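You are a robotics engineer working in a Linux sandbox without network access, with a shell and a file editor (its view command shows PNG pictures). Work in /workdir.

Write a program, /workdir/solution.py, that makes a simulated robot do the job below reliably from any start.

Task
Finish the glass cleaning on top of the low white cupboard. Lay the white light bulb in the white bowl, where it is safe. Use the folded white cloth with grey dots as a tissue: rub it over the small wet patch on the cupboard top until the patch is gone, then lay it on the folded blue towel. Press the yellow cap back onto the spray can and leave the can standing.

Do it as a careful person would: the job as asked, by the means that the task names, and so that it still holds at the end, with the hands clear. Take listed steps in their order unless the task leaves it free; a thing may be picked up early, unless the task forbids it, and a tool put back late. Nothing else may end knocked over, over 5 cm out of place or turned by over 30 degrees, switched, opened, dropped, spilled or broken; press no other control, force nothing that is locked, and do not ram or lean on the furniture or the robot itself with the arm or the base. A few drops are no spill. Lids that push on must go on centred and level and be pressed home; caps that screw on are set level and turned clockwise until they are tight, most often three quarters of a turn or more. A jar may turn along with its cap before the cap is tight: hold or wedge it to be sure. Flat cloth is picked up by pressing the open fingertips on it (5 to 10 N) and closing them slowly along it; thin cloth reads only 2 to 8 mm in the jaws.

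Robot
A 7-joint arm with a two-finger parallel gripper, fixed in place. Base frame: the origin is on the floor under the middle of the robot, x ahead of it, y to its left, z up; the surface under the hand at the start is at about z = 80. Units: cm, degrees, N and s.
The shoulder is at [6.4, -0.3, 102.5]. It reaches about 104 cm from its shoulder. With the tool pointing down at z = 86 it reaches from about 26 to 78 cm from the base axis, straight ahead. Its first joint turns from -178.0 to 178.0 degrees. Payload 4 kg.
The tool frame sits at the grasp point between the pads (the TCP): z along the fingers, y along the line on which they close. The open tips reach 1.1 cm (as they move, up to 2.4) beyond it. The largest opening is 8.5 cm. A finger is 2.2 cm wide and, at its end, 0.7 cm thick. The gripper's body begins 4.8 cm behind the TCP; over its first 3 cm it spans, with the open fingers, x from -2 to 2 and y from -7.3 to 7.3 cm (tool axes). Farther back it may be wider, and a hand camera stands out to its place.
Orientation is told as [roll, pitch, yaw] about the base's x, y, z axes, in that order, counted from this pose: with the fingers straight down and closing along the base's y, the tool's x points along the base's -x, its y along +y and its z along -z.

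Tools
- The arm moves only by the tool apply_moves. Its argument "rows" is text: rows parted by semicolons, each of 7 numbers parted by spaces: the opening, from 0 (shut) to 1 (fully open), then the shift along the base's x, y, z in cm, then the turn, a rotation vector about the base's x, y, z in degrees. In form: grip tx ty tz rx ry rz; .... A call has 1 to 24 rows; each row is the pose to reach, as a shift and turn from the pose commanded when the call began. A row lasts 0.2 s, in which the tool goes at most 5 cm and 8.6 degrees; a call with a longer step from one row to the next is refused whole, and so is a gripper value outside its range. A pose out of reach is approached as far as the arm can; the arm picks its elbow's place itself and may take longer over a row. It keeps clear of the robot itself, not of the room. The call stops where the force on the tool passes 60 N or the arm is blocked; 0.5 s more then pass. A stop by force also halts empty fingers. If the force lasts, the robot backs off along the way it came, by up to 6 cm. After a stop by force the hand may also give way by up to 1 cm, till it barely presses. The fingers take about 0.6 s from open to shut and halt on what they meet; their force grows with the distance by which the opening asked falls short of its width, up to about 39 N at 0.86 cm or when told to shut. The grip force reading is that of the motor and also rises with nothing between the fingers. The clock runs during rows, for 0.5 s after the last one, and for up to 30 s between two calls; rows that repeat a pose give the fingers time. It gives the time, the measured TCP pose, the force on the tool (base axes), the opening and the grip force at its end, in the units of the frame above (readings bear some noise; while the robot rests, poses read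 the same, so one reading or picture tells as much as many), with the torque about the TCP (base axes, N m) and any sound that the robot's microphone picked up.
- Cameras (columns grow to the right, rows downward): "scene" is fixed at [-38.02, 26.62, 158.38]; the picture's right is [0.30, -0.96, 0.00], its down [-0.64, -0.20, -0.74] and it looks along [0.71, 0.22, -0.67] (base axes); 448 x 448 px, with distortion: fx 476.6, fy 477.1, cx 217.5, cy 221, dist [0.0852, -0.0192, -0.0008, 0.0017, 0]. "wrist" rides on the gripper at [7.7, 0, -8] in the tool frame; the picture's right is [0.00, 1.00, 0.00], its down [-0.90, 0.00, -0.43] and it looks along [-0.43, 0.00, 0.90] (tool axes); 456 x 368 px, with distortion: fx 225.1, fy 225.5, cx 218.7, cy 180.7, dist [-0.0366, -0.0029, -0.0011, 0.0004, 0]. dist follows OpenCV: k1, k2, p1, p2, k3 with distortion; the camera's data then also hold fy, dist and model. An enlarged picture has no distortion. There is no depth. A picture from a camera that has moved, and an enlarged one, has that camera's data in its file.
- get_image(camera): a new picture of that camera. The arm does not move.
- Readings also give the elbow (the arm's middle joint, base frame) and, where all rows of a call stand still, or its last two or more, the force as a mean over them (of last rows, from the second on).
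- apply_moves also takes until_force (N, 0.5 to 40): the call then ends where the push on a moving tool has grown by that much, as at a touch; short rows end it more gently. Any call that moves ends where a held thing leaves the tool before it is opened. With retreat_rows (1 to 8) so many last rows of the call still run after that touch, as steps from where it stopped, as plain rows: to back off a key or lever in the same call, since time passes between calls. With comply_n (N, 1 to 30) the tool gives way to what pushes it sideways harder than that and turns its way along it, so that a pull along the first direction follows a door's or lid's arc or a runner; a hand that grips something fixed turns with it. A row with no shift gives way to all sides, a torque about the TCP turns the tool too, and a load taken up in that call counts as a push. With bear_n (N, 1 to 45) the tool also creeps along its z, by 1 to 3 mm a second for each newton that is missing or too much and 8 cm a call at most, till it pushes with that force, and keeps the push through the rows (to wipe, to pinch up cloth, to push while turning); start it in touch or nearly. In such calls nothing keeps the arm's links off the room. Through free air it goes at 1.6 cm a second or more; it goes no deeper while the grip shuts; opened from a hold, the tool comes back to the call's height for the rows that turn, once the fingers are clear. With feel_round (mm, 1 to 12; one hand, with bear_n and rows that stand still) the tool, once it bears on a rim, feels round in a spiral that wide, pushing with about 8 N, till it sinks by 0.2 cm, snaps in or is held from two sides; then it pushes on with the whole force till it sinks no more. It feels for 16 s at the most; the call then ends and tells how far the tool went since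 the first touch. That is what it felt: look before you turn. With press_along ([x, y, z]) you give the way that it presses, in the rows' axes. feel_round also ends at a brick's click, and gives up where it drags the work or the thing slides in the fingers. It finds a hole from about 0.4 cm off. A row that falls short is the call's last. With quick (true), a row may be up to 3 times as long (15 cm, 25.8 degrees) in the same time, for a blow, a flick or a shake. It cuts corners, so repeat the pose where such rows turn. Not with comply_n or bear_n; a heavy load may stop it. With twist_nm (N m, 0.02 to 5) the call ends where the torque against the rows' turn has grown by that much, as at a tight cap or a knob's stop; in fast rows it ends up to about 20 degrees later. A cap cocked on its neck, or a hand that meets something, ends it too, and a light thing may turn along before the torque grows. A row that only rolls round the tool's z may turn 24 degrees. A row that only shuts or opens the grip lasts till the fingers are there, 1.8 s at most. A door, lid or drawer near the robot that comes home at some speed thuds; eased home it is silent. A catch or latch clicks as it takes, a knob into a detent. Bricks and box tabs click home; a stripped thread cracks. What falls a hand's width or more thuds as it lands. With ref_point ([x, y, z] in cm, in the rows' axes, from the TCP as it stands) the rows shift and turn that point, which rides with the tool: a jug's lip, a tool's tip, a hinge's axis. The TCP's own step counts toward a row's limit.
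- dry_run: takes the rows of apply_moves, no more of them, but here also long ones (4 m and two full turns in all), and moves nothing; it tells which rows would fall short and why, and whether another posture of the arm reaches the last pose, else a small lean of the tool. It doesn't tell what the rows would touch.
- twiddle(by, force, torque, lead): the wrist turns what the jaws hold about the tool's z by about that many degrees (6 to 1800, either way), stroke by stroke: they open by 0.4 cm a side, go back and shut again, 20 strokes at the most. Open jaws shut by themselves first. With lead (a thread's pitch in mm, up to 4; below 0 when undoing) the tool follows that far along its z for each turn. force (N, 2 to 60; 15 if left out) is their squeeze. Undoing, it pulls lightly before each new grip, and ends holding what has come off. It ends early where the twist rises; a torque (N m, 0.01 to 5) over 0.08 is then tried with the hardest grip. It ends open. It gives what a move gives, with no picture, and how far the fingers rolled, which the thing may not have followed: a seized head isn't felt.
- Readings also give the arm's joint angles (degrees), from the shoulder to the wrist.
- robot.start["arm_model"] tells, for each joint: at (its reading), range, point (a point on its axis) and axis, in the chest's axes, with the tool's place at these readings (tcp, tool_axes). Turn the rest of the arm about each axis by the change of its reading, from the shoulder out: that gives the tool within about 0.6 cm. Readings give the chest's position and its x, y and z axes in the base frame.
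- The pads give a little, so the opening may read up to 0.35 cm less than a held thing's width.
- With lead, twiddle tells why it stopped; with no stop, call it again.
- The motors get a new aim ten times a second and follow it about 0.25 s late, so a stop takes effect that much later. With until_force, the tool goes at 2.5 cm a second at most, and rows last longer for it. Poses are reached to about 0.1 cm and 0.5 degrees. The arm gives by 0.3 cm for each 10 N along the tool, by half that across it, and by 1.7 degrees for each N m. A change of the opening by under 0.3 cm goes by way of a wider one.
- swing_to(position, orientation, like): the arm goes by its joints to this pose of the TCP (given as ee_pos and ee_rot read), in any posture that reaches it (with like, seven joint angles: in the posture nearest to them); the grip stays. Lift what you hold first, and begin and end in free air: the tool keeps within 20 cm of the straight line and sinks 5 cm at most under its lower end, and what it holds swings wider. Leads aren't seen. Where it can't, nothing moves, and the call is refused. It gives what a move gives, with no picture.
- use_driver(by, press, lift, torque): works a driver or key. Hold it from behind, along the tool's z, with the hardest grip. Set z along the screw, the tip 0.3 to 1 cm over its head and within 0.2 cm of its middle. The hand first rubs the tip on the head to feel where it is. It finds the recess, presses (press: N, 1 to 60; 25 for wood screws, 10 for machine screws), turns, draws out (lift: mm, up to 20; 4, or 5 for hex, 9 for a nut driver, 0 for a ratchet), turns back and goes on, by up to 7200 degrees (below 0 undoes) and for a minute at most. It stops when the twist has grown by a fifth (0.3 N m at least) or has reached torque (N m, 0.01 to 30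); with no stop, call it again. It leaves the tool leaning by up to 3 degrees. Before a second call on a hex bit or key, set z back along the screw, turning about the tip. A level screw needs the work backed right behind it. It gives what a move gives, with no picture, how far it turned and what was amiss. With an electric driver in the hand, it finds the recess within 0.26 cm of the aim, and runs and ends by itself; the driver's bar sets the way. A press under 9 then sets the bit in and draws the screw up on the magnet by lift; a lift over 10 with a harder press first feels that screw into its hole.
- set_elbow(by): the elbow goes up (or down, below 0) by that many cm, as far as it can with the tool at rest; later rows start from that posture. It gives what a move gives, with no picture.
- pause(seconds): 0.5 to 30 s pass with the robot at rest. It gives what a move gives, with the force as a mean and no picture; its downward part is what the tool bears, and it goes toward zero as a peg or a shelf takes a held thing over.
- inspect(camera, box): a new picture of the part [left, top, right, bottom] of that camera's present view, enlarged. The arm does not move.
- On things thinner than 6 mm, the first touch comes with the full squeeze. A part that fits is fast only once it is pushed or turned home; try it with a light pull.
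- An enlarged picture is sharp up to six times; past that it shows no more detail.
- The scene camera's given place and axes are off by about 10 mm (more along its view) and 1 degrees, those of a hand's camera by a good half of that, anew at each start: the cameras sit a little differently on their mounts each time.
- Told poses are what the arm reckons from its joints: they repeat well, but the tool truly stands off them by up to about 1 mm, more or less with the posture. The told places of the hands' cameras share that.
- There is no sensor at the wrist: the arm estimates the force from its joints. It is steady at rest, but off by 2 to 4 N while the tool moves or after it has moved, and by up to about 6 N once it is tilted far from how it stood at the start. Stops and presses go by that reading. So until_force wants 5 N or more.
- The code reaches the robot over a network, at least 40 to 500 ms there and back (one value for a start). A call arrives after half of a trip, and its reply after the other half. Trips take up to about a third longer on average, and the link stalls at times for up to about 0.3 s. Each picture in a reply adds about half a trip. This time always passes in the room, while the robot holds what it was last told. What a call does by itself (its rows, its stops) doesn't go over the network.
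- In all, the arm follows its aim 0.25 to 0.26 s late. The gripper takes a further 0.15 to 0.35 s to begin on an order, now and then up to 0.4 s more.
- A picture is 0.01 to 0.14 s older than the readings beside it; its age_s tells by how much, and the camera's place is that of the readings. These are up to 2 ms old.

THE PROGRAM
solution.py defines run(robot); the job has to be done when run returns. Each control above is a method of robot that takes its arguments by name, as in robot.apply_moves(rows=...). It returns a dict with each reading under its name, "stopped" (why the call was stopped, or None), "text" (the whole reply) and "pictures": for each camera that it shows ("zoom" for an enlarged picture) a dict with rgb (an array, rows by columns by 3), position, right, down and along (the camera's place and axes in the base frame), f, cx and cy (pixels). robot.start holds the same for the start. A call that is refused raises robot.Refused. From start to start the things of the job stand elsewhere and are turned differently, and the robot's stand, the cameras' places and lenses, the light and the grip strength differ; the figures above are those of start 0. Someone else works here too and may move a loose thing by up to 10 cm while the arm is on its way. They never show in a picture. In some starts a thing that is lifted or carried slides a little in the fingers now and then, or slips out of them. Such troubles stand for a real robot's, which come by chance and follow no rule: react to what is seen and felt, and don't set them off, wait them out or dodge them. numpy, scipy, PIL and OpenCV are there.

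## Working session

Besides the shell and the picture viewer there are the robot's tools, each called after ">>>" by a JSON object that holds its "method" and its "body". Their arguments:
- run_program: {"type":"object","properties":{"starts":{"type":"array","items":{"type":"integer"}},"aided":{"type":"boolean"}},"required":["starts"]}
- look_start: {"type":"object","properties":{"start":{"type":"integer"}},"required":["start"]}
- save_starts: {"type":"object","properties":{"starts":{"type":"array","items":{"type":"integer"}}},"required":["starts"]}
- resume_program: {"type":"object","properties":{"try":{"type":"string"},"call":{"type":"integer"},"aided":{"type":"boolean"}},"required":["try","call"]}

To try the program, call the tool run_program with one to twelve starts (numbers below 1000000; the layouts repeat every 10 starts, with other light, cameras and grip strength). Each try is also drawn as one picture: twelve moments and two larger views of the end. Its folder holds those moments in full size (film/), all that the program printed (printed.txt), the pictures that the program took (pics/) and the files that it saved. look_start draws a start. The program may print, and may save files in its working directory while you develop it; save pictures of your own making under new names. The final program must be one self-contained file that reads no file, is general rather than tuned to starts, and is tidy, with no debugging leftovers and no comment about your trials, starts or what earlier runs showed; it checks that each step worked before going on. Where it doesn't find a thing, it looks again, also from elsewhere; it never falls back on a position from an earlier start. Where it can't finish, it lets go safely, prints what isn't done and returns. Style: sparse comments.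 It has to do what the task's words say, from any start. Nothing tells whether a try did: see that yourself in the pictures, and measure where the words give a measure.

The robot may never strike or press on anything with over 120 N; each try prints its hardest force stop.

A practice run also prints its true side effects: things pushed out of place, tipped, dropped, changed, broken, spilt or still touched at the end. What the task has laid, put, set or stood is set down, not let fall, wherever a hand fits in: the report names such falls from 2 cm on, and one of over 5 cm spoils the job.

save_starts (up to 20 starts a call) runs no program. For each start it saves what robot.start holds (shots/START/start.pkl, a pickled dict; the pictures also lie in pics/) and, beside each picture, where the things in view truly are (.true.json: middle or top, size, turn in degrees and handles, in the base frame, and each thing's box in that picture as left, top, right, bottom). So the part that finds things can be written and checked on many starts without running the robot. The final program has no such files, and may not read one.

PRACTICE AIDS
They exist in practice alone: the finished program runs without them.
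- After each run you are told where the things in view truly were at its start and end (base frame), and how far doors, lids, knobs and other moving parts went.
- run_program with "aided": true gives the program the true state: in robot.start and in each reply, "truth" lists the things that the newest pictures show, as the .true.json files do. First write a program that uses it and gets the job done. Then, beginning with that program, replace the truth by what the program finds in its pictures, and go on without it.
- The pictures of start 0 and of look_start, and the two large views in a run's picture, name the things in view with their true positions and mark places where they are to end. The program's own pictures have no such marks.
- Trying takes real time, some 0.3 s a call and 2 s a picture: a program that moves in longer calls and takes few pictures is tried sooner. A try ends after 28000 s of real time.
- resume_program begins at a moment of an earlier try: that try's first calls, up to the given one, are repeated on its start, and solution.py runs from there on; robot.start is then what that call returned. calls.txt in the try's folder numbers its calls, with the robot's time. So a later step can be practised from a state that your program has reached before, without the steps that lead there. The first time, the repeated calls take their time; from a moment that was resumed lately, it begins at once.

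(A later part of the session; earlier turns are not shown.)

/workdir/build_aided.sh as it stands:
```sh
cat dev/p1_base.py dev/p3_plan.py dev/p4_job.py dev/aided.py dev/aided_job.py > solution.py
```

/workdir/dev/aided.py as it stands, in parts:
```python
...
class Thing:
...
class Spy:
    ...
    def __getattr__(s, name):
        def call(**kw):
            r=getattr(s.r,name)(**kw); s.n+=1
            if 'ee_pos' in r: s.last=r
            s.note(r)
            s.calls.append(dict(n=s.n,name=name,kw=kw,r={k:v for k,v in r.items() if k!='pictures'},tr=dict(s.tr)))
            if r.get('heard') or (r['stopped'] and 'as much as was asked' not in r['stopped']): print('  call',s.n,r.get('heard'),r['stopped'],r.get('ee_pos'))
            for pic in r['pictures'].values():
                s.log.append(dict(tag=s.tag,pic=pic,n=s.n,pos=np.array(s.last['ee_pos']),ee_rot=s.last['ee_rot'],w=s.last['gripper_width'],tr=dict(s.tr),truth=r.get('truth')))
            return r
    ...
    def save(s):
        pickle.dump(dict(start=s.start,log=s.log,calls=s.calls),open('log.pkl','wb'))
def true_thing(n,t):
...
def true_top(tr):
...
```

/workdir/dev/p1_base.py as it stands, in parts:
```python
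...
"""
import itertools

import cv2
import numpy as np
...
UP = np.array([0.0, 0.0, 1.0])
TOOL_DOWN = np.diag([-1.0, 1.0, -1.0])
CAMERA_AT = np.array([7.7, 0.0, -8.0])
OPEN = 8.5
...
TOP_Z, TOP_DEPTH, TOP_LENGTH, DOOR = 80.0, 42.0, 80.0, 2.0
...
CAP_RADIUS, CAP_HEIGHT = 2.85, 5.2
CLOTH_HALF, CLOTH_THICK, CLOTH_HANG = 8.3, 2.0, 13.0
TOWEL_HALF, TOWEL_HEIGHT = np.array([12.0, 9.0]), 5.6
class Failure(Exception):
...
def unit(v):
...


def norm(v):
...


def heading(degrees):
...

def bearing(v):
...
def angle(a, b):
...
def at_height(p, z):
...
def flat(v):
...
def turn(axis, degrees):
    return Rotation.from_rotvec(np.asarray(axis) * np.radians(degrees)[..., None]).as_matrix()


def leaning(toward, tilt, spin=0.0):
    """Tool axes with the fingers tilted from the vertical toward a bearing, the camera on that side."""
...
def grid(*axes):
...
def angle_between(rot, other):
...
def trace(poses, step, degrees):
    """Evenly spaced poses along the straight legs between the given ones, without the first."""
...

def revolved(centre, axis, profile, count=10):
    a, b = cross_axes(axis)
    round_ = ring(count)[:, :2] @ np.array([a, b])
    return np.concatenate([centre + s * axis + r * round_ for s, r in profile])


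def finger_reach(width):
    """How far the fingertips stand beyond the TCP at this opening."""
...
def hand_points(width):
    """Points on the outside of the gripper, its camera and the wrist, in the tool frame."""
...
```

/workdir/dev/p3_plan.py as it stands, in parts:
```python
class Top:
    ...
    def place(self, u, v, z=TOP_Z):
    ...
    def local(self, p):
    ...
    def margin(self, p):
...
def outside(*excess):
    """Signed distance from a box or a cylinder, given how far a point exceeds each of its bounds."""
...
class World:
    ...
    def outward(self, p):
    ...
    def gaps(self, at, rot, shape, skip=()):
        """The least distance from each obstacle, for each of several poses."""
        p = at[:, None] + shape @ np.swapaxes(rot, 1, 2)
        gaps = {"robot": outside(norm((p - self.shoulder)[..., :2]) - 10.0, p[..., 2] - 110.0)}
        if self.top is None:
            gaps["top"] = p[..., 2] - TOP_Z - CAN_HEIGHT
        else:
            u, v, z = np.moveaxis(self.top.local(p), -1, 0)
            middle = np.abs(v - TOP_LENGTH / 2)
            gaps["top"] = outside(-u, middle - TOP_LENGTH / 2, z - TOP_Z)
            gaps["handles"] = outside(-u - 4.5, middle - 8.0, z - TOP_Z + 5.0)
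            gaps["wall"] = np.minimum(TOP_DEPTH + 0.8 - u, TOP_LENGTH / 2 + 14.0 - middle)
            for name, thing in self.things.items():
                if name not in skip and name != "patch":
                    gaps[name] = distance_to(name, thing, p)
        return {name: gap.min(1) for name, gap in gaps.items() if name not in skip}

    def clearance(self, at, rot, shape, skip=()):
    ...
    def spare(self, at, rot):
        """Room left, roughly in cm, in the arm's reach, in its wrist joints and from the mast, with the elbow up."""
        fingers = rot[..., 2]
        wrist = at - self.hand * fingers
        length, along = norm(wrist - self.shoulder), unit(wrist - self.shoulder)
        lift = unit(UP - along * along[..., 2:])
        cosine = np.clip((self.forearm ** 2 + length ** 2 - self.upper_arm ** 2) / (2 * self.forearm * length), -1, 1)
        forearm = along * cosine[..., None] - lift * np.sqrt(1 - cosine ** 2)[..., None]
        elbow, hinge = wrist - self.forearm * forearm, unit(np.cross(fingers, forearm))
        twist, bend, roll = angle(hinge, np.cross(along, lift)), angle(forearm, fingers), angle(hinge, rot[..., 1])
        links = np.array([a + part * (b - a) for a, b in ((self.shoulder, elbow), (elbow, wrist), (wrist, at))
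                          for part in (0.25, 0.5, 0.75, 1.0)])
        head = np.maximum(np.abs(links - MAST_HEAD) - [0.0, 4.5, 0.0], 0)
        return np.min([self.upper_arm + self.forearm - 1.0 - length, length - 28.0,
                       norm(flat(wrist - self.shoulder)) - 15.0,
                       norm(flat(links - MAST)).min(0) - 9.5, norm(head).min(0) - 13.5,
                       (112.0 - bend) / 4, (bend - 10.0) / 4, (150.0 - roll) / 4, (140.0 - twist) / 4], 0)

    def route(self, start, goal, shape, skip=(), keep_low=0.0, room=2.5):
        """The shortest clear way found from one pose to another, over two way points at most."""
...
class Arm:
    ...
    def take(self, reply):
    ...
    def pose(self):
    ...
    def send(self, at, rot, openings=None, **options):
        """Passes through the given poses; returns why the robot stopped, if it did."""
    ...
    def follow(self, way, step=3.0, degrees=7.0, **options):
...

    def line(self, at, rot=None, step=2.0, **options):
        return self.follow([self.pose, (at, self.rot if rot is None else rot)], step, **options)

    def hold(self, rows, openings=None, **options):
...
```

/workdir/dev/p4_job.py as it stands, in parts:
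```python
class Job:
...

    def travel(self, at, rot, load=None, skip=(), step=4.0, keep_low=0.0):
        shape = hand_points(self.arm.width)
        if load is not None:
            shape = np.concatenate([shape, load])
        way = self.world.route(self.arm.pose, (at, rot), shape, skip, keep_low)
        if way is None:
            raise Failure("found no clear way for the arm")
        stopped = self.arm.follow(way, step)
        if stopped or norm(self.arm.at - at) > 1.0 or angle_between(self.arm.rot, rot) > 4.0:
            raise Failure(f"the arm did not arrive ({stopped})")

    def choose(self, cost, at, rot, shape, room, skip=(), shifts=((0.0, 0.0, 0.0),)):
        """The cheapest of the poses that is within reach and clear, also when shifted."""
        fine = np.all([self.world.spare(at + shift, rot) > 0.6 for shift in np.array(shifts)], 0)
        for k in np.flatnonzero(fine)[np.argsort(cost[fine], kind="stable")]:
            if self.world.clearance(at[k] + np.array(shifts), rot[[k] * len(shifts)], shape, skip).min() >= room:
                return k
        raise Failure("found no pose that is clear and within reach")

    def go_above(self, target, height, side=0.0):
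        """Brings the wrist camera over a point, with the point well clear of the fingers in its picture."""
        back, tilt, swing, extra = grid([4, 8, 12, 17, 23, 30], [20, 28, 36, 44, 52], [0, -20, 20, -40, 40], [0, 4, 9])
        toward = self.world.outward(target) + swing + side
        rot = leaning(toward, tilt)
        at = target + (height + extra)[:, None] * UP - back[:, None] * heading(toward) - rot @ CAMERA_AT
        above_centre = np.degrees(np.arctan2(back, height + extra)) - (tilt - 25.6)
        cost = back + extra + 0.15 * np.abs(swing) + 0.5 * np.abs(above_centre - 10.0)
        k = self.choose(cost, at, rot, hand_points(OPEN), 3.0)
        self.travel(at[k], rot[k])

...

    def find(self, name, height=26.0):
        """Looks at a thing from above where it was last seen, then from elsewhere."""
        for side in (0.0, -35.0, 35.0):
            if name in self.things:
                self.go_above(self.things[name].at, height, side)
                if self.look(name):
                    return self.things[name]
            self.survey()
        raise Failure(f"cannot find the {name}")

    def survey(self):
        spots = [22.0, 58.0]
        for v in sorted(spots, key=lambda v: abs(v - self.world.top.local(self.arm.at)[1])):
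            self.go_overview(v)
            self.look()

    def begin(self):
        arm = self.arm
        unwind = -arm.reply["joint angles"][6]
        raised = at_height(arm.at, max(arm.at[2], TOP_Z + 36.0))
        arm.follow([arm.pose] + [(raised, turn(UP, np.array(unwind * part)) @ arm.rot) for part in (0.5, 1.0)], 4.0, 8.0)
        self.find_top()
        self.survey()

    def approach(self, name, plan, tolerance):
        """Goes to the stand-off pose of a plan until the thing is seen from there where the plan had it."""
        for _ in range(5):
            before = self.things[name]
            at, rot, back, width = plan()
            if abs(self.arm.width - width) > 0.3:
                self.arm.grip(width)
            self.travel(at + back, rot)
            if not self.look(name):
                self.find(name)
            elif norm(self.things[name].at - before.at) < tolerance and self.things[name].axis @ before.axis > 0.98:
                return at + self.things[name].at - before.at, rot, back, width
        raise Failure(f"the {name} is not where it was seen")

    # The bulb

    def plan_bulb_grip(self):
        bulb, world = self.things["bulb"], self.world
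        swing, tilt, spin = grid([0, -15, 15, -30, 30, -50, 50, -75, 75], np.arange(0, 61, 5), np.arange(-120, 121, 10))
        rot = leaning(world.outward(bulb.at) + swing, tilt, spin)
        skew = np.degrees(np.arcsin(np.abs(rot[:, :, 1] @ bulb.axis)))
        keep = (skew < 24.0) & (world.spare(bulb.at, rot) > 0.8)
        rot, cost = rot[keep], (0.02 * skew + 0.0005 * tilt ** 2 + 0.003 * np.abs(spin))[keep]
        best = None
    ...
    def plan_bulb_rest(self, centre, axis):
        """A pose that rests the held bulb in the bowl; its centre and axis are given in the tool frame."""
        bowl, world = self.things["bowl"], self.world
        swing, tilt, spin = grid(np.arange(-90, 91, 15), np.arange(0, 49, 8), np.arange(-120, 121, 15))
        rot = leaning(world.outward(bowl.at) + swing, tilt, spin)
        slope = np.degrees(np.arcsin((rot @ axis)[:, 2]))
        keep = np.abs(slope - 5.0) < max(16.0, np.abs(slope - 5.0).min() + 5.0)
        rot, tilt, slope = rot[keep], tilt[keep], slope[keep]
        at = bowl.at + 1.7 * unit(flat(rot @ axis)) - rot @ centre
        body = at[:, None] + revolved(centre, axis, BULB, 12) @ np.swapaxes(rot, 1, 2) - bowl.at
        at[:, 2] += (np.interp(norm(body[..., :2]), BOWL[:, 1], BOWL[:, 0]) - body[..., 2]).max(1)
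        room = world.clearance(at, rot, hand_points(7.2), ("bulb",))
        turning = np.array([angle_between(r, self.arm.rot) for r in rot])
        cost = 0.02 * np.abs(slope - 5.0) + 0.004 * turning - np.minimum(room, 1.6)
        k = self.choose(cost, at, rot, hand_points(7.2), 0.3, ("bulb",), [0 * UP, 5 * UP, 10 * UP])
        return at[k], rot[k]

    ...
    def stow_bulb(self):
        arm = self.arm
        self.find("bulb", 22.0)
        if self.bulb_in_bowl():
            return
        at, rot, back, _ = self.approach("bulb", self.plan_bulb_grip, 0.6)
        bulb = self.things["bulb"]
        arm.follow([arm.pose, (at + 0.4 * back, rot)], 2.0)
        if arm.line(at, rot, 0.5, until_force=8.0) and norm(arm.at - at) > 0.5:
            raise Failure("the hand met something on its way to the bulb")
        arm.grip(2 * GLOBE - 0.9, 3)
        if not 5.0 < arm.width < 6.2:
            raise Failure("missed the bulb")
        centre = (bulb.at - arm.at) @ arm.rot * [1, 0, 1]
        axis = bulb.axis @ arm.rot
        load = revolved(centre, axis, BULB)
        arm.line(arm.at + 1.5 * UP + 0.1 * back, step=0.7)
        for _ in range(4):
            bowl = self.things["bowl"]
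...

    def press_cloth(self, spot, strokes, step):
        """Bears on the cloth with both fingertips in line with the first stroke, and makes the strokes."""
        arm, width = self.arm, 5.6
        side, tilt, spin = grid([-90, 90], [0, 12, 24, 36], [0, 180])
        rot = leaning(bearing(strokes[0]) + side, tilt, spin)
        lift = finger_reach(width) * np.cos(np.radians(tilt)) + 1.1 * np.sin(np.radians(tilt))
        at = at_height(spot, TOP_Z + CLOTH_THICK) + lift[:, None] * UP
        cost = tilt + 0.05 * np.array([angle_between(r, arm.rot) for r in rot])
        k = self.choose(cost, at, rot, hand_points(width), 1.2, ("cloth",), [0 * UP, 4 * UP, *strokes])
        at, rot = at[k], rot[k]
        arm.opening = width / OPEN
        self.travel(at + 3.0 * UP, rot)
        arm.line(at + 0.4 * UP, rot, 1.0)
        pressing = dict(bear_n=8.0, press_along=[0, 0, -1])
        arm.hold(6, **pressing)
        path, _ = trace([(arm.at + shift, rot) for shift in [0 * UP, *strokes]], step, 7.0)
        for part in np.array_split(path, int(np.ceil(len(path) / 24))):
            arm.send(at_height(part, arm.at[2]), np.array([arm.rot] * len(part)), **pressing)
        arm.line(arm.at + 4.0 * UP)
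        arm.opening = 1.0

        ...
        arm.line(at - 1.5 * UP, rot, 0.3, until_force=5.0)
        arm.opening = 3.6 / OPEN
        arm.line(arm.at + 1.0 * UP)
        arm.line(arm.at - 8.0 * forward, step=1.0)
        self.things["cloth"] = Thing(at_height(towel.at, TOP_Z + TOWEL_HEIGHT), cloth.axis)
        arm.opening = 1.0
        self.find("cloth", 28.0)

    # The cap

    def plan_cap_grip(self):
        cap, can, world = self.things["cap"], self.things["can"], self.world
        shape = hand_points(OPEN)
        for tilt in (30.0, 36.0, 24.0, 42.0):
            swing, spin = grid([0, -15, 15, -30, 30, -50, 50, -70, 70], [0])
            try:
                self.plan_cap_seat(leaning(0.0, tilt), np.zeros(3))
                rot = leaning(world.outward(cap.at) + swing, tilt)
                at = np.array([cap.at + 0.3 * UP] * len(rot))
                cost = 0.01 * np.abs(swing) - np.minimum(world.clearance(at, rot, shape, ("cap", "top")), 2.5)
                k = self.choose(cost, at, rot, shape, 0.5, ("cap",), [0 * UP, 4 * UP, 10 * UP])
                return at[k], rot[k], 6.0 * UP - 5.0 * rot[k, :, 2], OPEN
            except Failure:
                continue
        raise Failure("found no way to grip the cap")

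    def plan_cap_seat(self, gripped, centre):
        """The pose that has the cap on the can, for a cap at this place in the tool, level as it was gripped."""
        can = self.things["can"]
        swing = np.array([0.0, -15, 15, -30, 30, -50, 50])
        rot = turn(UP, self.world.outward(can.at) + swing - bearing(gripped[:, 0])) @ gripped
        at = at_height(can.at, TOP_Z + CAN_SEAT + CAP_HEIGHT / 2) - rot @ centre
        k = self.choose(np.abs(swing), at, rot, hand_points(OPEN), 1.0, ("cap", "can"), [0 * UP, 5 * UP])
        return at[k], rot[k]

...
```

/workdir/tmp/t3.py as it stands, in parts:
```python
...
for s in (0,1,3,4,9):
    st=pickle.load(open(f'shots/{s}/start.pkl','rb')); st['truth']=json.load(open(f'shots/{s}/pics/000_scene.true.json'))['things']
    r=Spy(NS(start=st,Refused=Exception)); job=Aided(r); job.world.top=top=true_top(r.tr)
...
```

View /workdir/tmp/a.png

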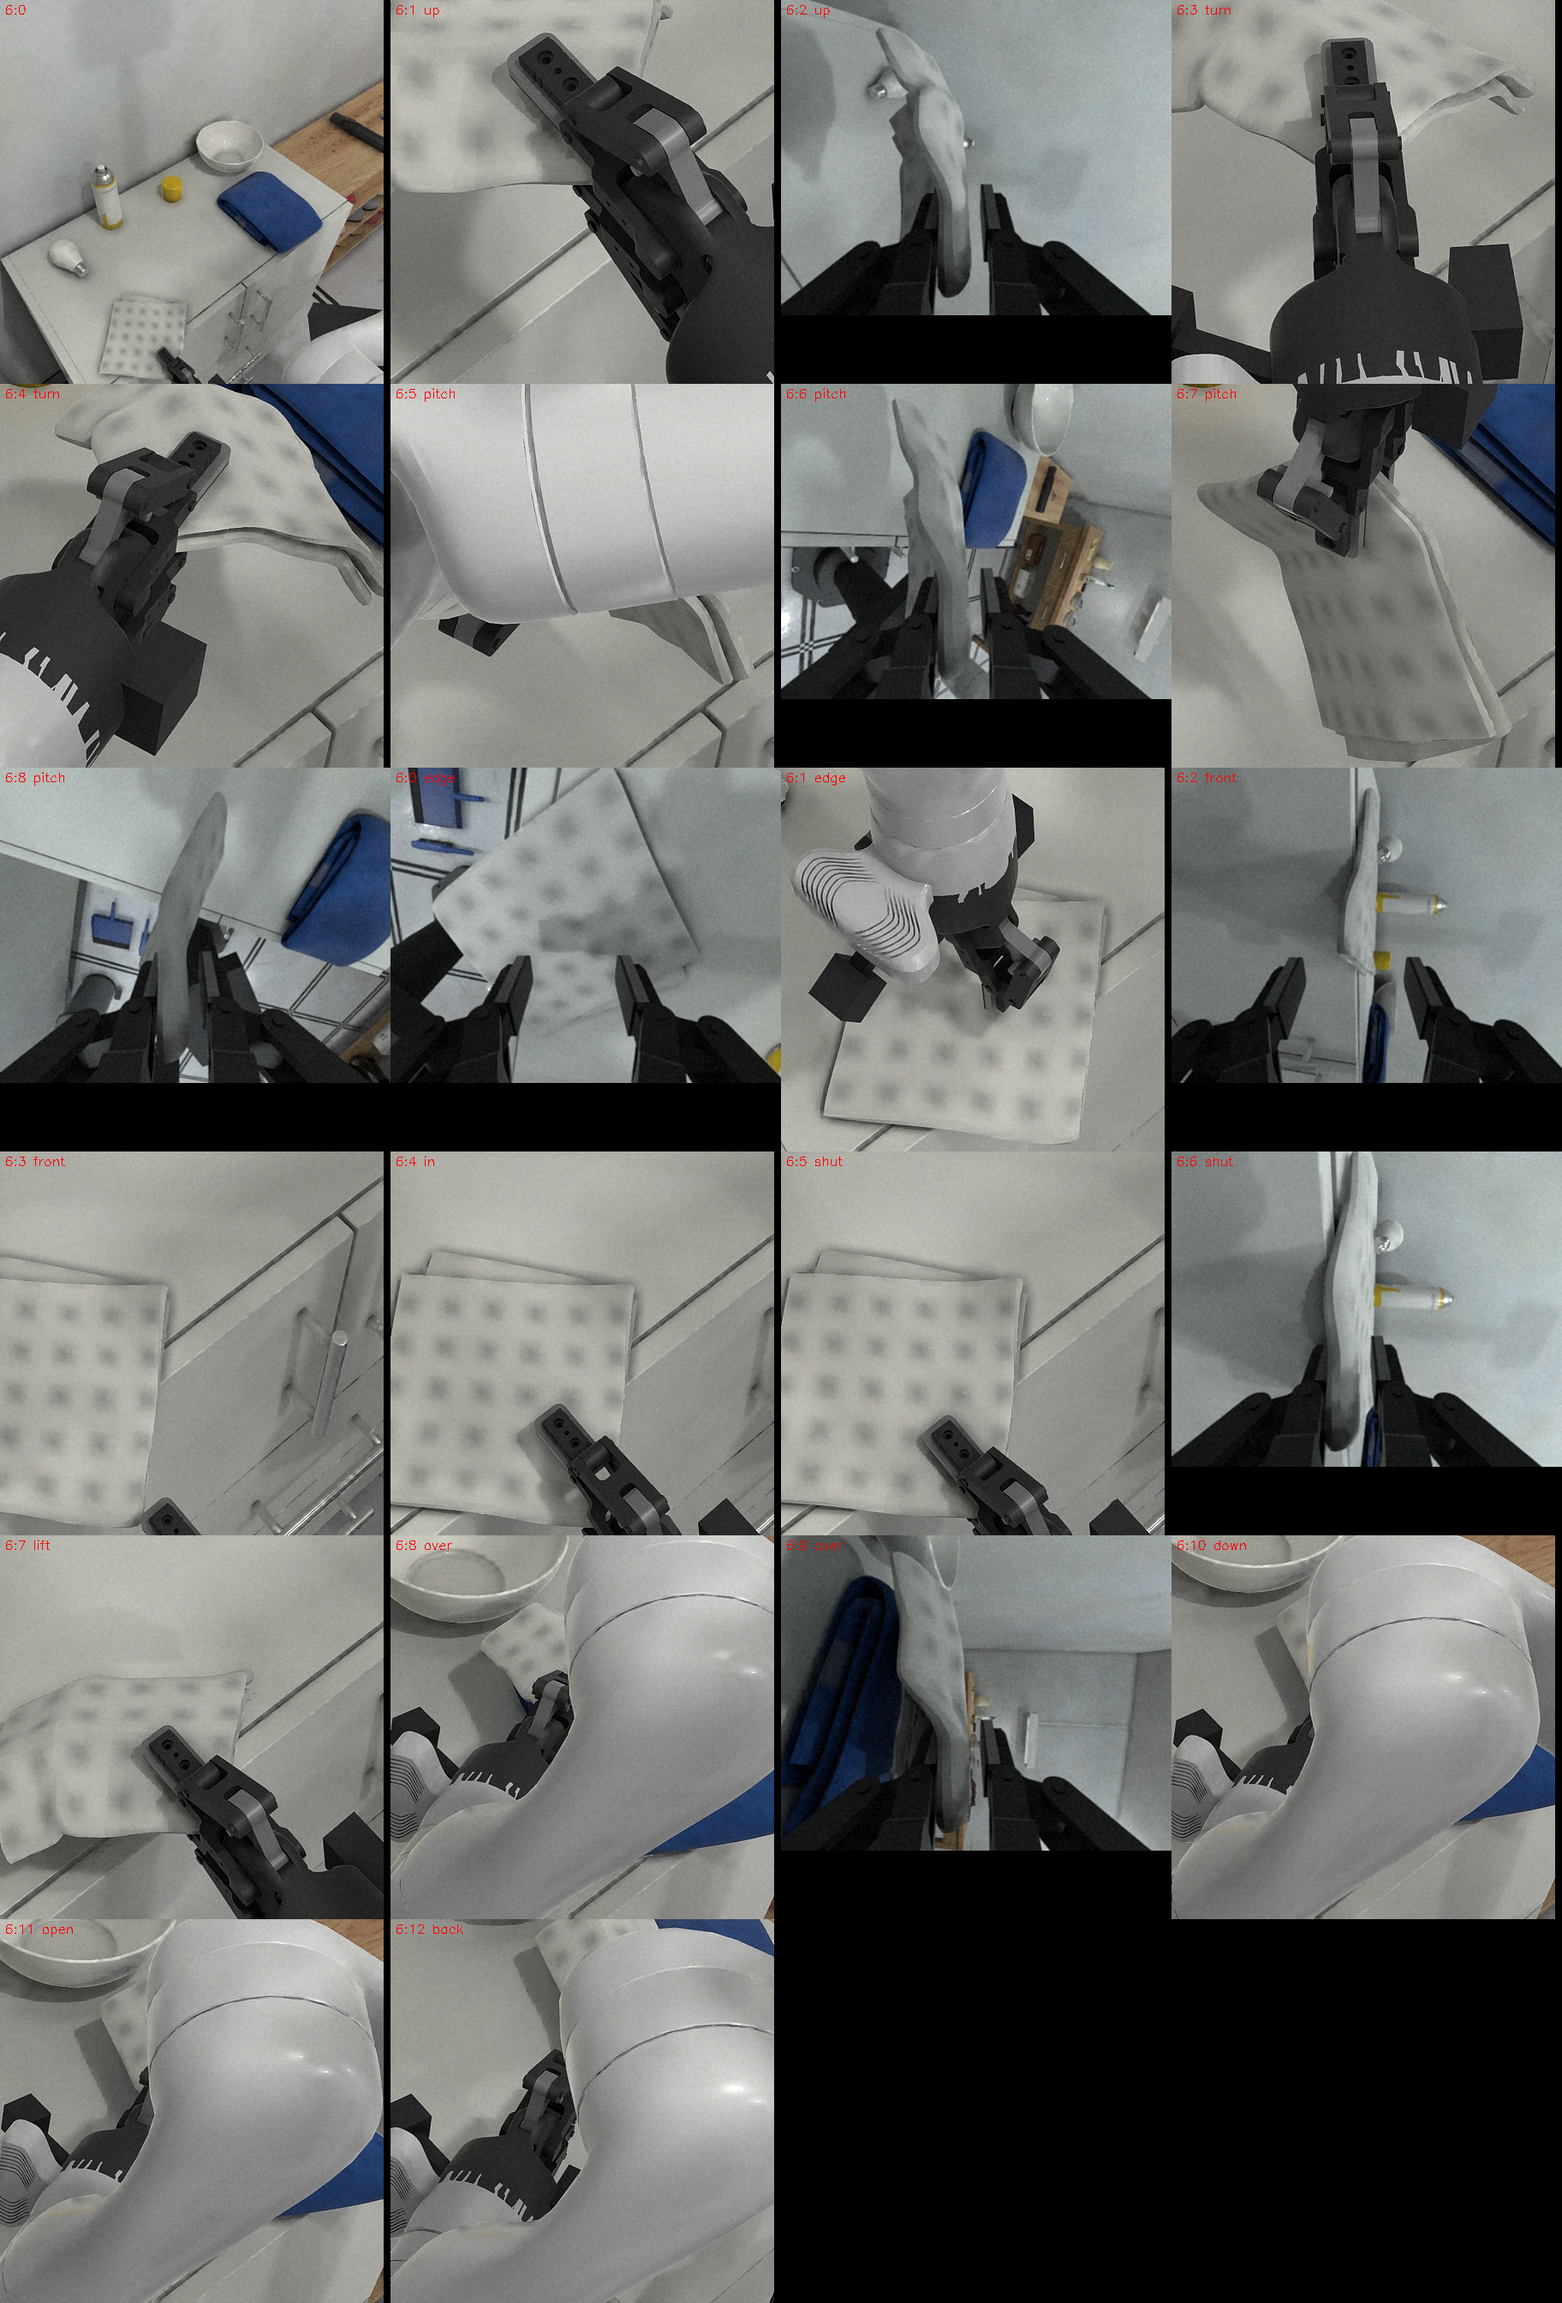

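```bash
cd /workdir
python3 - <<'E'
p='dev/p3_plan.py'; s=open(p).read()
s=s.replace('''            gaps["wall"] = np.minimum(TOP_DEPTH + 0.8 - u, TOP_LENGTH / 2 + 14.0 - middle)
''','''            gaps["wall"] = np.minimum(TOP_DEPTH + 0.8 - u, TOP_LENGTH + 16.0 - v)
            gaps["rack"] = outside(-u, v + 2.0, z - TOP_Z - 4.0)
''')
s=s.replace("length - 28.0,","length - 26.5,").replace("(140.0 - twist) / 4","(150.0 - twist) / 4")
s=s.replace('''    def line(self''','''    def reaches(self, at, rot, within=1.0):
        return norm(self.at - at) < within and angle_between(self.rot, rot) < 4.0

    def swing(self, at, rot, like):
        orientation = Rotation.from_matrix(rot @ TOOL_DOWN.T).as_euler("xyz", degrees=True)
        return self.take(self.robot.swing_to(position=at.tolist(), orientation=orientation.tolist(), like=like))

    def raise_elbow(self):
        return self.take(self.robot.set_elbow(by=30.0))

    def line(self''')
open(p,'w').write(s)

p='dev/p4_job.py'; s=open(p).read()
a=s.index("    def travel("); b=s.index("    def choose(")
s=s[:a]+'''    def travel(self, at, rot, load=None, skip=(), step=4.0, keep_low=0.0):
        arm = self.arm
        shape = hand_points(max(arm.width, arm.opening * OPEN) if load is None else arm.width)
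        if load is not None:
            shape = np.concatenate([shape, load])
        for _ in range(3):
            way = self.world.route(arm.pose, (at, rot), shape, skip, keep_low)
            if way is None:
                raise Failure("found no clear way for the arm")
            stopped = arm.follow(way, step)
            if arm.reaches(at, rot):
                return
            if stopped and (load is not None or "left the tool" not in stopped):
                raise Failure(stopped)
            arm.raise_elbow()
        raise Failure("the arm does not get there")

'''+s[b:]
a=s.index("    def go_above("); b=s.index("    def find(")
s=s[:a]+'''    def pose_above(self, target, height, side=0.0):
        """Has the wrist camera over a point, with the point well clear of the fingers in its picture."""
        back, tilt, swing, extra = grid([4, 8, 12, 17, 23, 30], [20, 28, 36, 44, 52], [0, -20, 20, -40, 40], [0, 4, 9])
        toward = self.world.outward(target) + swing + side
        rot = leaning(toward, tilt)
        at = target + (height + extra)[:, None] * UP - back[:, None] * heading(toward) - rot @ CAMERA_AT
        above_centre = np.degrees(np.arctan2(back, height + extra)) - (tilt - 25.6)
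        cost = back + extra + 0.15 * np.abs(swing) + 0.5 * np.abs(above_centre - 10.0)
        k = self.choose(cost, at, rot, hand_points(OPEN), 3.0)
        return at[k], rot[k]

    def go_above(self, target, height, side=0.0):
        self.travel(*self.pose_above(target, height, side))

'''+s[b:]
a=s.index("    def survey("); b=s.index("    def approach(")
s=s[:a]+'''    def survey(self):
        spots = self.world.top.place(20.0, np.array([24.0, 58.0]))
        for spot in sorted(spots, key=lambda spot: norm(spot - self.arm.at)):
            self.go_above(spot, 42.0)
            self.look()

    def look_out(self, toward):
        """Swings the unwound arm to where the wrist camera looks down from high up."""
        rot = leaning(toward, 33.0)
        at = at_height(self.world.shoulder + 42.0 * heading(toward), TOP_Z + 50.0) - rot @ CAMERA_AT
        self.arm.swing(at, rot, [float(toward), -5.0, 0.0, 85.0, 0.0, 65.0, 0.0])

    def begin(self):
        self.find_top()
        self.survey()

'''+s[b:]
s=s.replace('''        if arm.line(at, rot, 0.5, until_force=8.0) and norm(arm.at - at) > 0.5:
            raise Failure("the hand met something on its way to the bulb")
''','''        self.close_in(at, rot)
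''')
s=s.replace('''    # The bulb
''','''    def close_in(self, at, rot):
        for _ in range(2):
            self.arm.line(at, rot, 0.5, until_force=8.0)
            if self.arm.reaches(at, rot, 0.4):
                return
        if not self.arm.reaches(at, rot, 0.8):
            raise Failure("the hand met something")

    def withdraw(self, shift):
        """A short straight move of the empty hand, which letting go of a thing may interrupt."""
        goal = self.arm.at + shift, self.arm.rot
        for _ in range(3):
            if "left the tool" not in (self.arm.line(*goal) or ""):
                return

    # The bulb
''')
a=s.index("    def press_cloth("); b=s.index("    # The cap\n")
s=s[:a]+'''    def cloth_room(self, centres, yaws):
        """How far the cloth, lying at each of these places, stays from the other things."""
        outline = square(CLOTH_HALF, 6) + 1.0 * UP
        return self.world.clearance(at_height(centres, TOP_Z), turn(UP, yaws), outline, ("cloth", "top", "handles"))

    def press_cloth(self, spot, strokes, step, spin=0.0):
        """Bears on the cloth with both fingertips in line with the first stroke, and makes the strokes."""
        arm, width = self.arm, 5.6
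        side, tilt, flip = grid([-90, 90, -60, 60, -120, 120], [0, 12, 24, 36], [0, 180])
        rot = leaning(bearing(strokes[0]) + side - spin / 2, tilt, flip)
        lift = finger_reach(width) * np.cos(np.radians(tilt)) + 1.1 * np.sin(np.radians(tilt))
        at = at_height(spot, TOP_Z + CLOTH_THICK) + lift[:, None] * UP
        cost = tilt + np.abs(np.abs(side) - 90) + 0.05 * np.array([angle_between(r, arm.rot) for r in rot])
        moves = [(4.0 * UP, 0.0), (0.0 * UP, 0.0)] + [(stroke, spin) for stroke in strokes]
        k = self.choose(cost, at, rot, hand_points(width), 1.2, ("cloth",), moves)
        at, rot = at[k], rot[k]
        arm.opening = width / OPEN
        self.travel(at + 3.0 * UP, rot)
        arm.line(at + 0.4 * UP, rot, 1.0)
        pressing = dict(bear_n=9.0, press_along=[0, 0, -1])
        arm.hold(6, **pressing)
        path, rots = trace([(arm.at + shift, turn(UP, by) @ rot) for shift, by in moves[1:]], step, 4.0)
        done = 0
        for _ in range(len(path) // 24 + 4):
            part = slice(done, done + 24)
            stopped = arm.send(at_height(path[part], arm.at[2]), rots[part], **pressing)
            if stopped and "left the tool" not in stopped:
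                break
            done += int(re.search(r"row (\\d+)", stopped + " row 24")[1]) if stopped else 24
            if done >= len(path):
                break
        self.withdraw(4.0 * UP)
        arm.opening = 1.0

    def drag_cloth(self, goal, yaw=None):
        """One drag toward a place, round what is in the way. The cloth lags behind the fingers."""
        cloth, top = self.things["cloth"], self.world.top
        now = bearing(cloth.axis)
        spin = 0.0 if yaw is None else askew(yaw - now)
        start, end = (cloth.at, turn(UP, now)), (at_height(goal, cloth.at[2]), turn(UP, now + spin))
        best = None
        for via in [None, *top.place(*grid(np.arange(6.0, 31.0, 3.0), np.arange(38.0, 73.0, 4.0)), cloth.at[2])]:
            way = [start, end] if via is None else [start, (via, start[1]), end]
            at, rot = trace(way, 2.0, 10.0)
            cost = norm(np.diff([pose[0] for pose in way], axis=0)).sum() + 3.0 * len(way)
            cost += 10.0 * np.maximum(1.2 - self.cloth_room(at, bearing(rot[:, :, 0])), 0).sum()
            if (best is None or cost < best[0]) and (via is None or norm(via - cloth.at) > 4.0):
                best = cost, way
        target, spin = best[1][1][0], spin * (len(best[1]) == 2)
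        length, along = min(norm(target - cloth.at), 18.0), unit(target - cloth.at)
        stroke = 1.2 * length + 0.3
        behind = min(max(0.1 * stroke, stroke + 5.0 - self.distance_to_edge(cloth.at, along)), 3.5)
        self.press_cloth(cloth.at - behind * along, [stroke * along], 0.5, 1.3 * spin)
        self.things["cloth"] = Thing(cloth.at + length * along, heading(now + spin))

    def distance_to_edge(self, start, along):
        steps = np.arange(0.0, 100.0, 0.25)
        return steps[np.argmax(self.world.top.margin(start + steps[:, None] * along) < 0)]

    def slide_cloth(self, goal, tolerance):
        for _ in range(6):
            cloth = self.find("cloth", 28.0)
            if norm(flat(goal - cloth.at)) < tolerance:
                return cloth
            self.drag_cloth(goal)
        raise Failure("the cloth does not follow")

    def rub(self, patch):
        """Rubs the cloth to and fro over the patch, where and how it has the most room."""
        top, yaw = self.world.top, bearing(self.things["cloth"].axis)
        u, v, way = grid(np.arange(-4, 5), np.arange(-4, 5), top.angle + np.array([90, 60, 120, 30, 150, 0]))
        centres, along = patch.at + np.outer(u, top.axes[0]) + np.outer(v, top.axes[1]), 4.0 * heading(way)
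        room = np.min([self.cloth_room(centres + side * along, np.full(len(u), yaw)) for side in (-1, 1)], 0)
        room = np.min([room, top.margin(centres + along) - 4.0, top.margin(centres - along) - 4.0], 0)
        k = np.argmin(np.hypot(u, v) - 3.0 * np.minimum(room, 2.5))
        cloth = self.slide_cloth(centres[k], 2.0)
        self.press_cloth((cloth.at + patch.at) / 2, [along[k], -along[k]] * 4 + [0.0 * UP], 0.9)

    def wipe(self):
        top = self.world.top
        patch = self.find("patch", 28.0)
        for _ in range(4):
            self.rub(patch)
            aside = top.place(*grid(np.arange(7.0, 30.0, 2.0), np.arange(20.0, 72.0, 2.0)))
            aside = aside[norm(flat(aside - patch.at)) > 17.0]
            room = self.cloth_room(aside, np.full(len(aside), bearing(self.things["cloth"].axis)))
            cost = norm(aside - patch.at) + 0.5 * norm(aside - self.edge_spot()[0]) - 5.0 * np.minimum(room, 2.5)
            self.slide_cloth(aside[np.argmin(cost)], 3.5)
            self.go_above(patch.at, 28.0)
            if not self.look("patch"):
                return
        raise Failure("the patch does not go away")

    def edge_spot(self):
        """Where and how the cloth has a corner standing out over the front edge."""
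        top = self.world.top
        return top.place(4.4, 64.0), top.angle + 65.0

    def plan_cloth_grip(self, cloth):
        """A nearly level grip along the front edge on the corner that stands out; None if there is none."""
        top, world = self.world.top, self.world
        centre = top.local(cloth.at)
        u, v, swing, tilt = grid(np.arange(-3.6, -1.9, 0.4), centre[1] + np.arange(-9.0, 3.0, 0.75),
                                 [65, 75, 85], [64, 70, 76])
        at, rot = top.place(u, v, TOP_Z + 1.3), leaning(top.angle + swing, tilt, 90.0)
        pad = at[:, None] + grid([-1.1, 1.1], [0.0], [-0.6, 2.2]).T @ np.swapaxes(rot, 1, 2) - cloth.at
        inside = CLOTH_HALF - np.abs(pad @ np.array([cloth.axis, np.cross(UP, cloth.axis)]).T).max((1, 2))
        sweep = np.concatenate([hand_points(CLOTH_GAP), hand_points(2.0)])
        palm = sweep[sweep[:, 2] < -4.0]
        fine = (inside > 0.3) & (world.gaps(at, rot, palm)["cloth"] > 0.5)
        at, rot, cost = at[fine], rot[fine], (-np.minimum(inside, 1.6) - 0.02 * tilt)[fine]
        cost -= 1.5 * np.minimum(world.gaps(at, rot, sweep)["top"], 1.0) + 0.2 * np.minimum(world.spare(at, rot), 3.0)
        moves = [(0.0 * UP, 0.0), (-6.0 * top.axes[0], 0.0), (6.0 * UP + 3.0 * top.axes[0], 0.0)]
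        try:
            k = self.choose(cost, at, rot, sweep, 0.6, ("cloth",), moves)
        except Failure:
            return None
        return at[k], rot[k]

    def take_cloth(self):
        arm, top = self.arm, self.world.top
        for _ in range(8):
            cloth = self.find("cloth", 28.0)
            grip = self.plan_cloth_grip(cloth) if top.margin(cloth.at) < 8.0 else None
            if grip:
                break
            self.drag_cloth(*self.edge_spot())
        else:
            raise Failure("the cloth does not come to the edge")
        at, rot = grip
        arm.opening = CLOTH_GAP / OPEN
        self.travel(at - 6.0 * top.axes[0], rot)
        self.close_in(at, rot)
        arm.grip(0.0, 3)
        if not 1.2 < arm.width < 4.5:
            raise Failure("missed the cloth")
        return flat(cloth.at - arm.at)

    def plan_drape(self, gripped, spread):
        """The last pose of laying the cloth on the towel, and the way in which the cloth lies from the hand."""
        towel = self.things["towel"]
        swing = np.arange(-90.0, 91.0, 10.0)
        rot, ahead = turn(UP, swing) @ gripped, turn(UP, swing) @ spread
        at = at_height(towel.at, TOP_Z + TOWEL_HEIGHT + 3.5) - ahead
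        cost = -np.abs(unit(ahead) @ towel.axis) - 0.1 * np.minimum(self.world.spare(at, rot), 4.0)
        moves = [(0.0 * UP, 0.0), (DRAPE * UP, 0.0)]
        k = self.choose(cost, at, rot, hand_points(3.6), 1.0, ("cloth", "towel"), moves)
        return at[k], rot[k], unit(ahead[k])

    def lay_cloth(self):
        arm, top = self.arm, self.world.top
        self.find("towel", 32.0)
        spread = self.take_cloth()
        gripped, inward = arm.rot, unit(spread)
        hanging = grid([-2, 4, 10], [-9, -4, 0, 4, 9], [0, -7, -CLOTH_HANG]).T
        load = hanging @ np.array([inward, np.cross(UP, inward), UP]) @ gripped
        arm.follow([arm.pose, (arm.at + 5.0 * UP + 1.0 * inward, gripped),
                    (arm.at + (CLOTH_HANG + 2.0) * UP + 7.0 * top.axes[0], gripped)], 1.5)
        at, rot, ahead = self.plan_drape(gripped, spread)
        self.travel(at + DRAPE * UP + 7.0 * ahead, rot, load, ("cloth",), 2.5, 1.0)
        self.look("towel")
        arm.follow([arm.pose, (at + 8.0 * UP + 6.5 * ahead, rot), (at + 1.0 * UP, rot)], 1.0)
        self.look("drape")
        arm.line(at - 1.5 * UP, rot, 0.3, until_force=5.0)
        arm.line(arm.at + 0.8 * UP)
        arm.grip(3.6)
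        self.look("drape")
        self.withdraw(-7.0 * unit(ahead + flat(rot[:, 2])) + 1.0 * UP)
        self.things["cloth"] = Thing(at_height(self.things["towel"].at, TOP_Z + TOWEL_HEIGHT), ahead)
        self.withdraw(6.0 * UP)
        arm.opening = 1.0
        self.find("cloth", 28.0)

'''+s[b:]
a=s.index("    def choose("); b=s.index("    def pose_above(")
s=s[:a]+'''    def choose(self, cost, at, rot, shape, room, skip=(), moves=(((0.0, 0.0, 0.0), 0.0),)):
        """The cheapest of the poses that is within reach and clear after each move (shift, turn about the vertical)."""
        shifts, turns = np.array([move[0] for move in moves]), turn(UP, np.array([move[1] for move in moves]))
        at, rot = at[:, None] + shifts, turns @ rot[:, None]
        fine = self.world.spare(at, rot).min(1) > 0.6
        for k in np.flatnonzero(fine)[np.argsort(cost[fine], kind="stable")]:
            if self.world.clearance(at[k], rot[k], shape, skip).min() >= room:
                return k
        raise Failure("found no pose that is clear and within reach")

'''+s[b:]
s=s.replace("[0 * UP, 5 * UP, 10 * UP]","lifts(0, 5, 10)").replace("[0 * UP, 4 * UP, 10 * UP]","lifts(0, 4, 10)").replace("[0 * UP, 5 * UP]","lifts(0, 5)").replace("        moves = [(0.0 * UP, 0.0), (DRAPE * UP, 0.0)]\n","").replace('("cloth", "towel"), moves)','("cloth", "towel"), lifts(0, DRAPE))')
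s=s.replace("        arm.line(at, rot, 0.5, until_force=8.0)\n        arm.grip(2 * CAP","        self.close_in(at, rot)\n        arm.grip(2 * CAP")
open(p,'w').write(s)

p='dev/p1_base.py'; s=open(p).read()
s=s.replace("import itertools\n","import itertools\nimport re\n")
s=s.replace("CLOTH_HALF, CLOTH_THICK, CLOTH_HANG = 8.3, 2.0, 13.0","CLOTH_HALF, CLOTH_THICK, CLOTH_HANG, CLOTH_GAP, DRAPE = 8.2, 2.0, 14.0, 7.0, 13.0")
s=s.replace('''def revolved(''','''def square(half, per_side):
    along = np.linspace(-half, half, per_side + 1)[:-1]
    side = np.stack([along, np.full(per_side, -half), np.zeros(per_side)], -1)
    return np.concatenate([side @ turn(UP, 90.0 * k).T for k in range(4)])


def askew(degrees):
    """The smallest turn that does the same to a square."""
    return (degrees + 45.0) % 90.0 - 45.0


def lifts(*heights):
    return [(height * UP, 0.0) for height in heights]


def revolved(''')
s=s.replace("np.radians(degrees)[..., None]).as_matrix()","np.radians(np.asarray(degrees))[..., None]).as_matrix()")
open(p,'w').write(s)
E
cat > dev/aided_job.py <<'E'
class Aided(Job):
    rubs=0
    def find_top(self):
        top=true_top(self.robot.tr)
        pic=self.robot.start['pictures']['scene']; aim=pic['position']+pic['along']*(80-pic['position'][2])/pic['along'][2]
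        self.look_out(self.world.outward(aim))
        self.robot.tag='first'; self.robot.get_image(camera='wrist')
        self.world.top=top
        self.things['patch']=Thing(top.place(14.5,66))
    def rub(self,patch):
        self.rubs+=1; Job.rub(self,patch)
    def look(self,name=None):
        r=self.robot; r.tag=name or 'survey'
        if name=='drape':
            r.inspect(camera='scene',box=boxat(r.start['pictures']['scene'],self.things['towel'].at+6*UP,110)); return True
        pic=r.get_image(camera='wrist')['pictures']['wrist']
        for n,t in r.tr.items(): self.things[n]=true_thing(n,t)
        if 'cap' not in self.things: self.things['cap']=Thing(self.world.top.place(32,36,82.6))
        if name in('bulb','cap','can'):
            th=self.things[name]; c=th.at-2.2*th.axis*(name=='bulb')+15*UP*(name=='can')
            z=(c-pic['position'])@pic['along']
            r.tag=name+'_zoom'; r.inspect(camera='wrist',box=boxat(pic,c,min(150,pic['f']*8/z)))
        return not(name=='patch' and self.rubs)
def boxat(pic,c,hw):
    d=c-pic['position']; z=d@pic['along']; u=pic['cx']+pic['f']*(d@pic['right'])/z; v=pic['cy']+pic['f']*(d@pic['down'])/z
    h,w=pic['rgb'].shape[:2]; u=np.clip(u,hw,w-hw); v=np.clip(v,hw,h-hw)
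    return [int(u-hw),int(v-hw),int(u+hw),int(v+hw)]
def run(robot):
    robot=Spy(robot); job=Aided(robot)
    try:
        job.begin()
        for step in STEPS:
            try:
                getattr(job,step)(); print(step,'ok; call',robot.n,'t',robot.last['clock'])
            except Failure as e:
                print(step,'FAILED',e,'call',robot.n,job.arm.at,job.arm.width); traceback.print_exc(limit=-3)
                job.arm.grip(OPEN); job.arm.line(job.arm.at+6*UP-6*job.arm.rot[:,2])
        top=job.world.top
        print({n:(top.local(np.array(t['centre'])).round(1).tolist(),t['tilt']) for n,t in robot.tr.items()})
    finally:
        robot.save()
STEPS=['stow_bulb','wipe','lay_cloth','fit_cap']
E
python3 - <<'E'
p='/workdir/dev/aided.py'; s=open(p).read()
s=s.replace("(r['stopped'] and 'as much as was asked' not in r['stopped'])","(r['stopped'] and 'as much as was asked' not in r['stopped'] and not('left the tool' in r['stopped'] and r['gripper_width']>5.5 and r['grip_force']<6)) or any('out of reach' in k for k in r)")
s=s.replace("print('  call',s.n,r.get('heard'),r['stopped'],r.get('ee_pos'))","print('  call',s.n,r.get('heard'),(r['stopped'] or '')[:60],r.get('ee_pos'),[v for k,v in r.items() if 'out of reach' in k] or '')")
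open(p,'w').write(s)
E
sh build_aided.sh; cat > tmp/t2.py <<'E'
import pickle,json,time
exec(open('solution.py').read())
from types import SimpleNamespace as NS
np.set_printoptions(linewidth=200,suppress=True)
for s in (0,1,3,4,9):
    st=pickle.load(open(f'shots/{s}/start.pkl','rb')); st['truth']=json.load(open(f'shots/{s}/pics/000_scene.true.json'))['things']
    r=Spy(NS(start=st,Refused=Exception)); job=Aided(r); job.world.top=top=true_top(r.tr)
    for n,t in r.tr.items(): job.things[n]=true_thing(n,t)
    job.things['bulb']=Thing(job.things['bowl'].at+3*UP,heading(0.))
    print('layout',s)
    for du,dv,dy in ((0,0,0),(1,0,0),(2,0,0),(-1,0,0),(0,-4,0),(0,4,0),(0,0,-20),(0,0,20),(0,0,-35),(0,0,40)):
        c,yaw=job.edge_spot(); cl=job.things['cloth']=Thing(c+du*top.axes[0]+dv*top.axes[1],heading(yaw+dy))
        t0=time.time(); g=job.plan_cloth_grip(cl)
        if g is None: print('  ',du,dv,dy,None); continue
        at,rot=g; sp=flat(cl.at-at); a2,r2,ah=job.plan_drape(rot,sp)
        print('  ',du,dv,dy,top.local(at).round(1),'swing %.0f tilt %.0f'%(bearing(rot[:,2])-top.angle,angle(rot[:,2],-UP)),job.world.spare(at,rot).round(1),'| drape',top.local(a2).round(1),'swing %.0f ahead %.0f'%(bearing(r2[:,2])-top.angle,bearing(ah)-top.angle),job.world.spare(a2,r2).round(1),round(time.time()-t0,1))
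        if (du,dv,dy)==(0,0,0):
            p=job.pose_above(cl.at,28.); w=job.world.route(p,(at-6*top.axes[0],rot),hand_points(7.)); print('      way',w and [top.local(q).round(0).tolist() for q,_ in w],round(time.time()-t0,1))
E
python3 tmp/t2.py
```

```text
layout 0
   0 0 0 None
   1 0 0 None
   2 0 0 None
   -1 0 0 None
   0 -4 0 None
   0 4 0 [-2.4 65.  81.3] swing 85 tilt 76 4.8 | drape [ 3.6 20.5 89.1] swing 65 ahead 4 6.5 0.5
   0 0 -20 None
   0 0 20 None
   0 0 -35 None
   0 0 40 None
layout 1
   0 0 0 [-2.4 61.  81.3] swing 85 tilt 76 7.3 | drape [ 3.5 20.4 89.1] swing 65 ahead 4 8.6 0.4
      way None 1.0
   1 0 0 [-2.8 60.2 81.3] swing 85 tilt 76 6.9 | drape [ 2.  20.2 89.1] swing 65 ahead 5 8.7 0.4
   2 0 0 None
   -1 0 0 [-3.2 61.  81.3] swing 85 tilt 76 6.8 | drape [ 3.7 20.4 89.1] swing 65 ahead 4 8.6 0.4
   0 -4 0 None
   0 4 0 [-2.4 65.  81.3] swing 85 tilt 76 6.1 | drape [ 3.5 20.4 89.1] swing 65 ahead 4 8.6 0.4
   0 0 -20 [-2.8 61.7 81.3] swing 85 tilt 76 7.2 | drape [ 3.4 21.3 89.1] swing 65 ahead -3 8.7 0.4
   0 0 20 [-2.4 58.8 81.3] swing 85 tilt 70 6.0 | drape [ 2.4 19.8 89.1] swing 55 ahead 8 4.0 0.4
   0 0 -35 None
   0 0 40 None
layout 3
   0 0 0 [-2.4 61.  81.3] swing 85 tilt 76 5.8 | drape [ 3.6 20.5 89.1] swing 65 ahead 4 6.4 0.4
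      way None 1.1
   1 0 0 [-2.8 60.2 81.3] swing 85 tilt 70 5.6 | drape [ 2.  20.3 89.1] swing 65 ahead 5 4.7 0.4
   2 0 0 None
   -1 0 0 [-3.2 61.  81.3] swing 85 tilt 76 5.6 | drape [ 3.8 20.4 89.1] swing 65 ahead 4 6.6 0.4
   0 -4 0 [-2.4 57.  81.3] swing 85 tilt 70 6.8 | drape [ 3.6 20.5 89.1] swing 65 ahead 4 5.7 0.4
   0 4 0 [-2.4 65.  81.3] swing 85 tilt 76 4.6 | drape [ 3.6 20.5 89.1] swing 65 ahead 4 6.4 0.4
   0 0 -20 [-2.8 61.7 81.3] swing 85 tilt 76 5.4 | drape [ 3.5 21.4 89.1] swing 65 ahead -3 5.8 0.4
   0 0 20 [-2.4 58.  81.3] swing 85 tilt 70 6.4 | drape [ 2.6 17.7 89.1] swing 65 ahead 21 6.8 0.4
   0 0 -35 None
   0 0 40 None
layout 4
   0 0 0 None
   1 0 0 None
   2 0 0 None
   -1 0 0 None
   0 -4 0 None
   0 4 0 None
   0 0 -20 None
   0 0 20 None
   0 0 -35 None
   0 0 40 None
layout 9
   0 0 0 None
   1 0 0 None
   2 0 0 None
   -1 0 0 None
   0 -4 0 None
   0 4 0 [-2.4 65.  81.3] swing -275 tilt 76 5.4 | drape [ 3.6 20.5 89.1] swing -295 ahead -356 8.1 0.3
   0 0 -20 None
   0 0 20 None
   0 0 -35 None
   0 0 40 None
```

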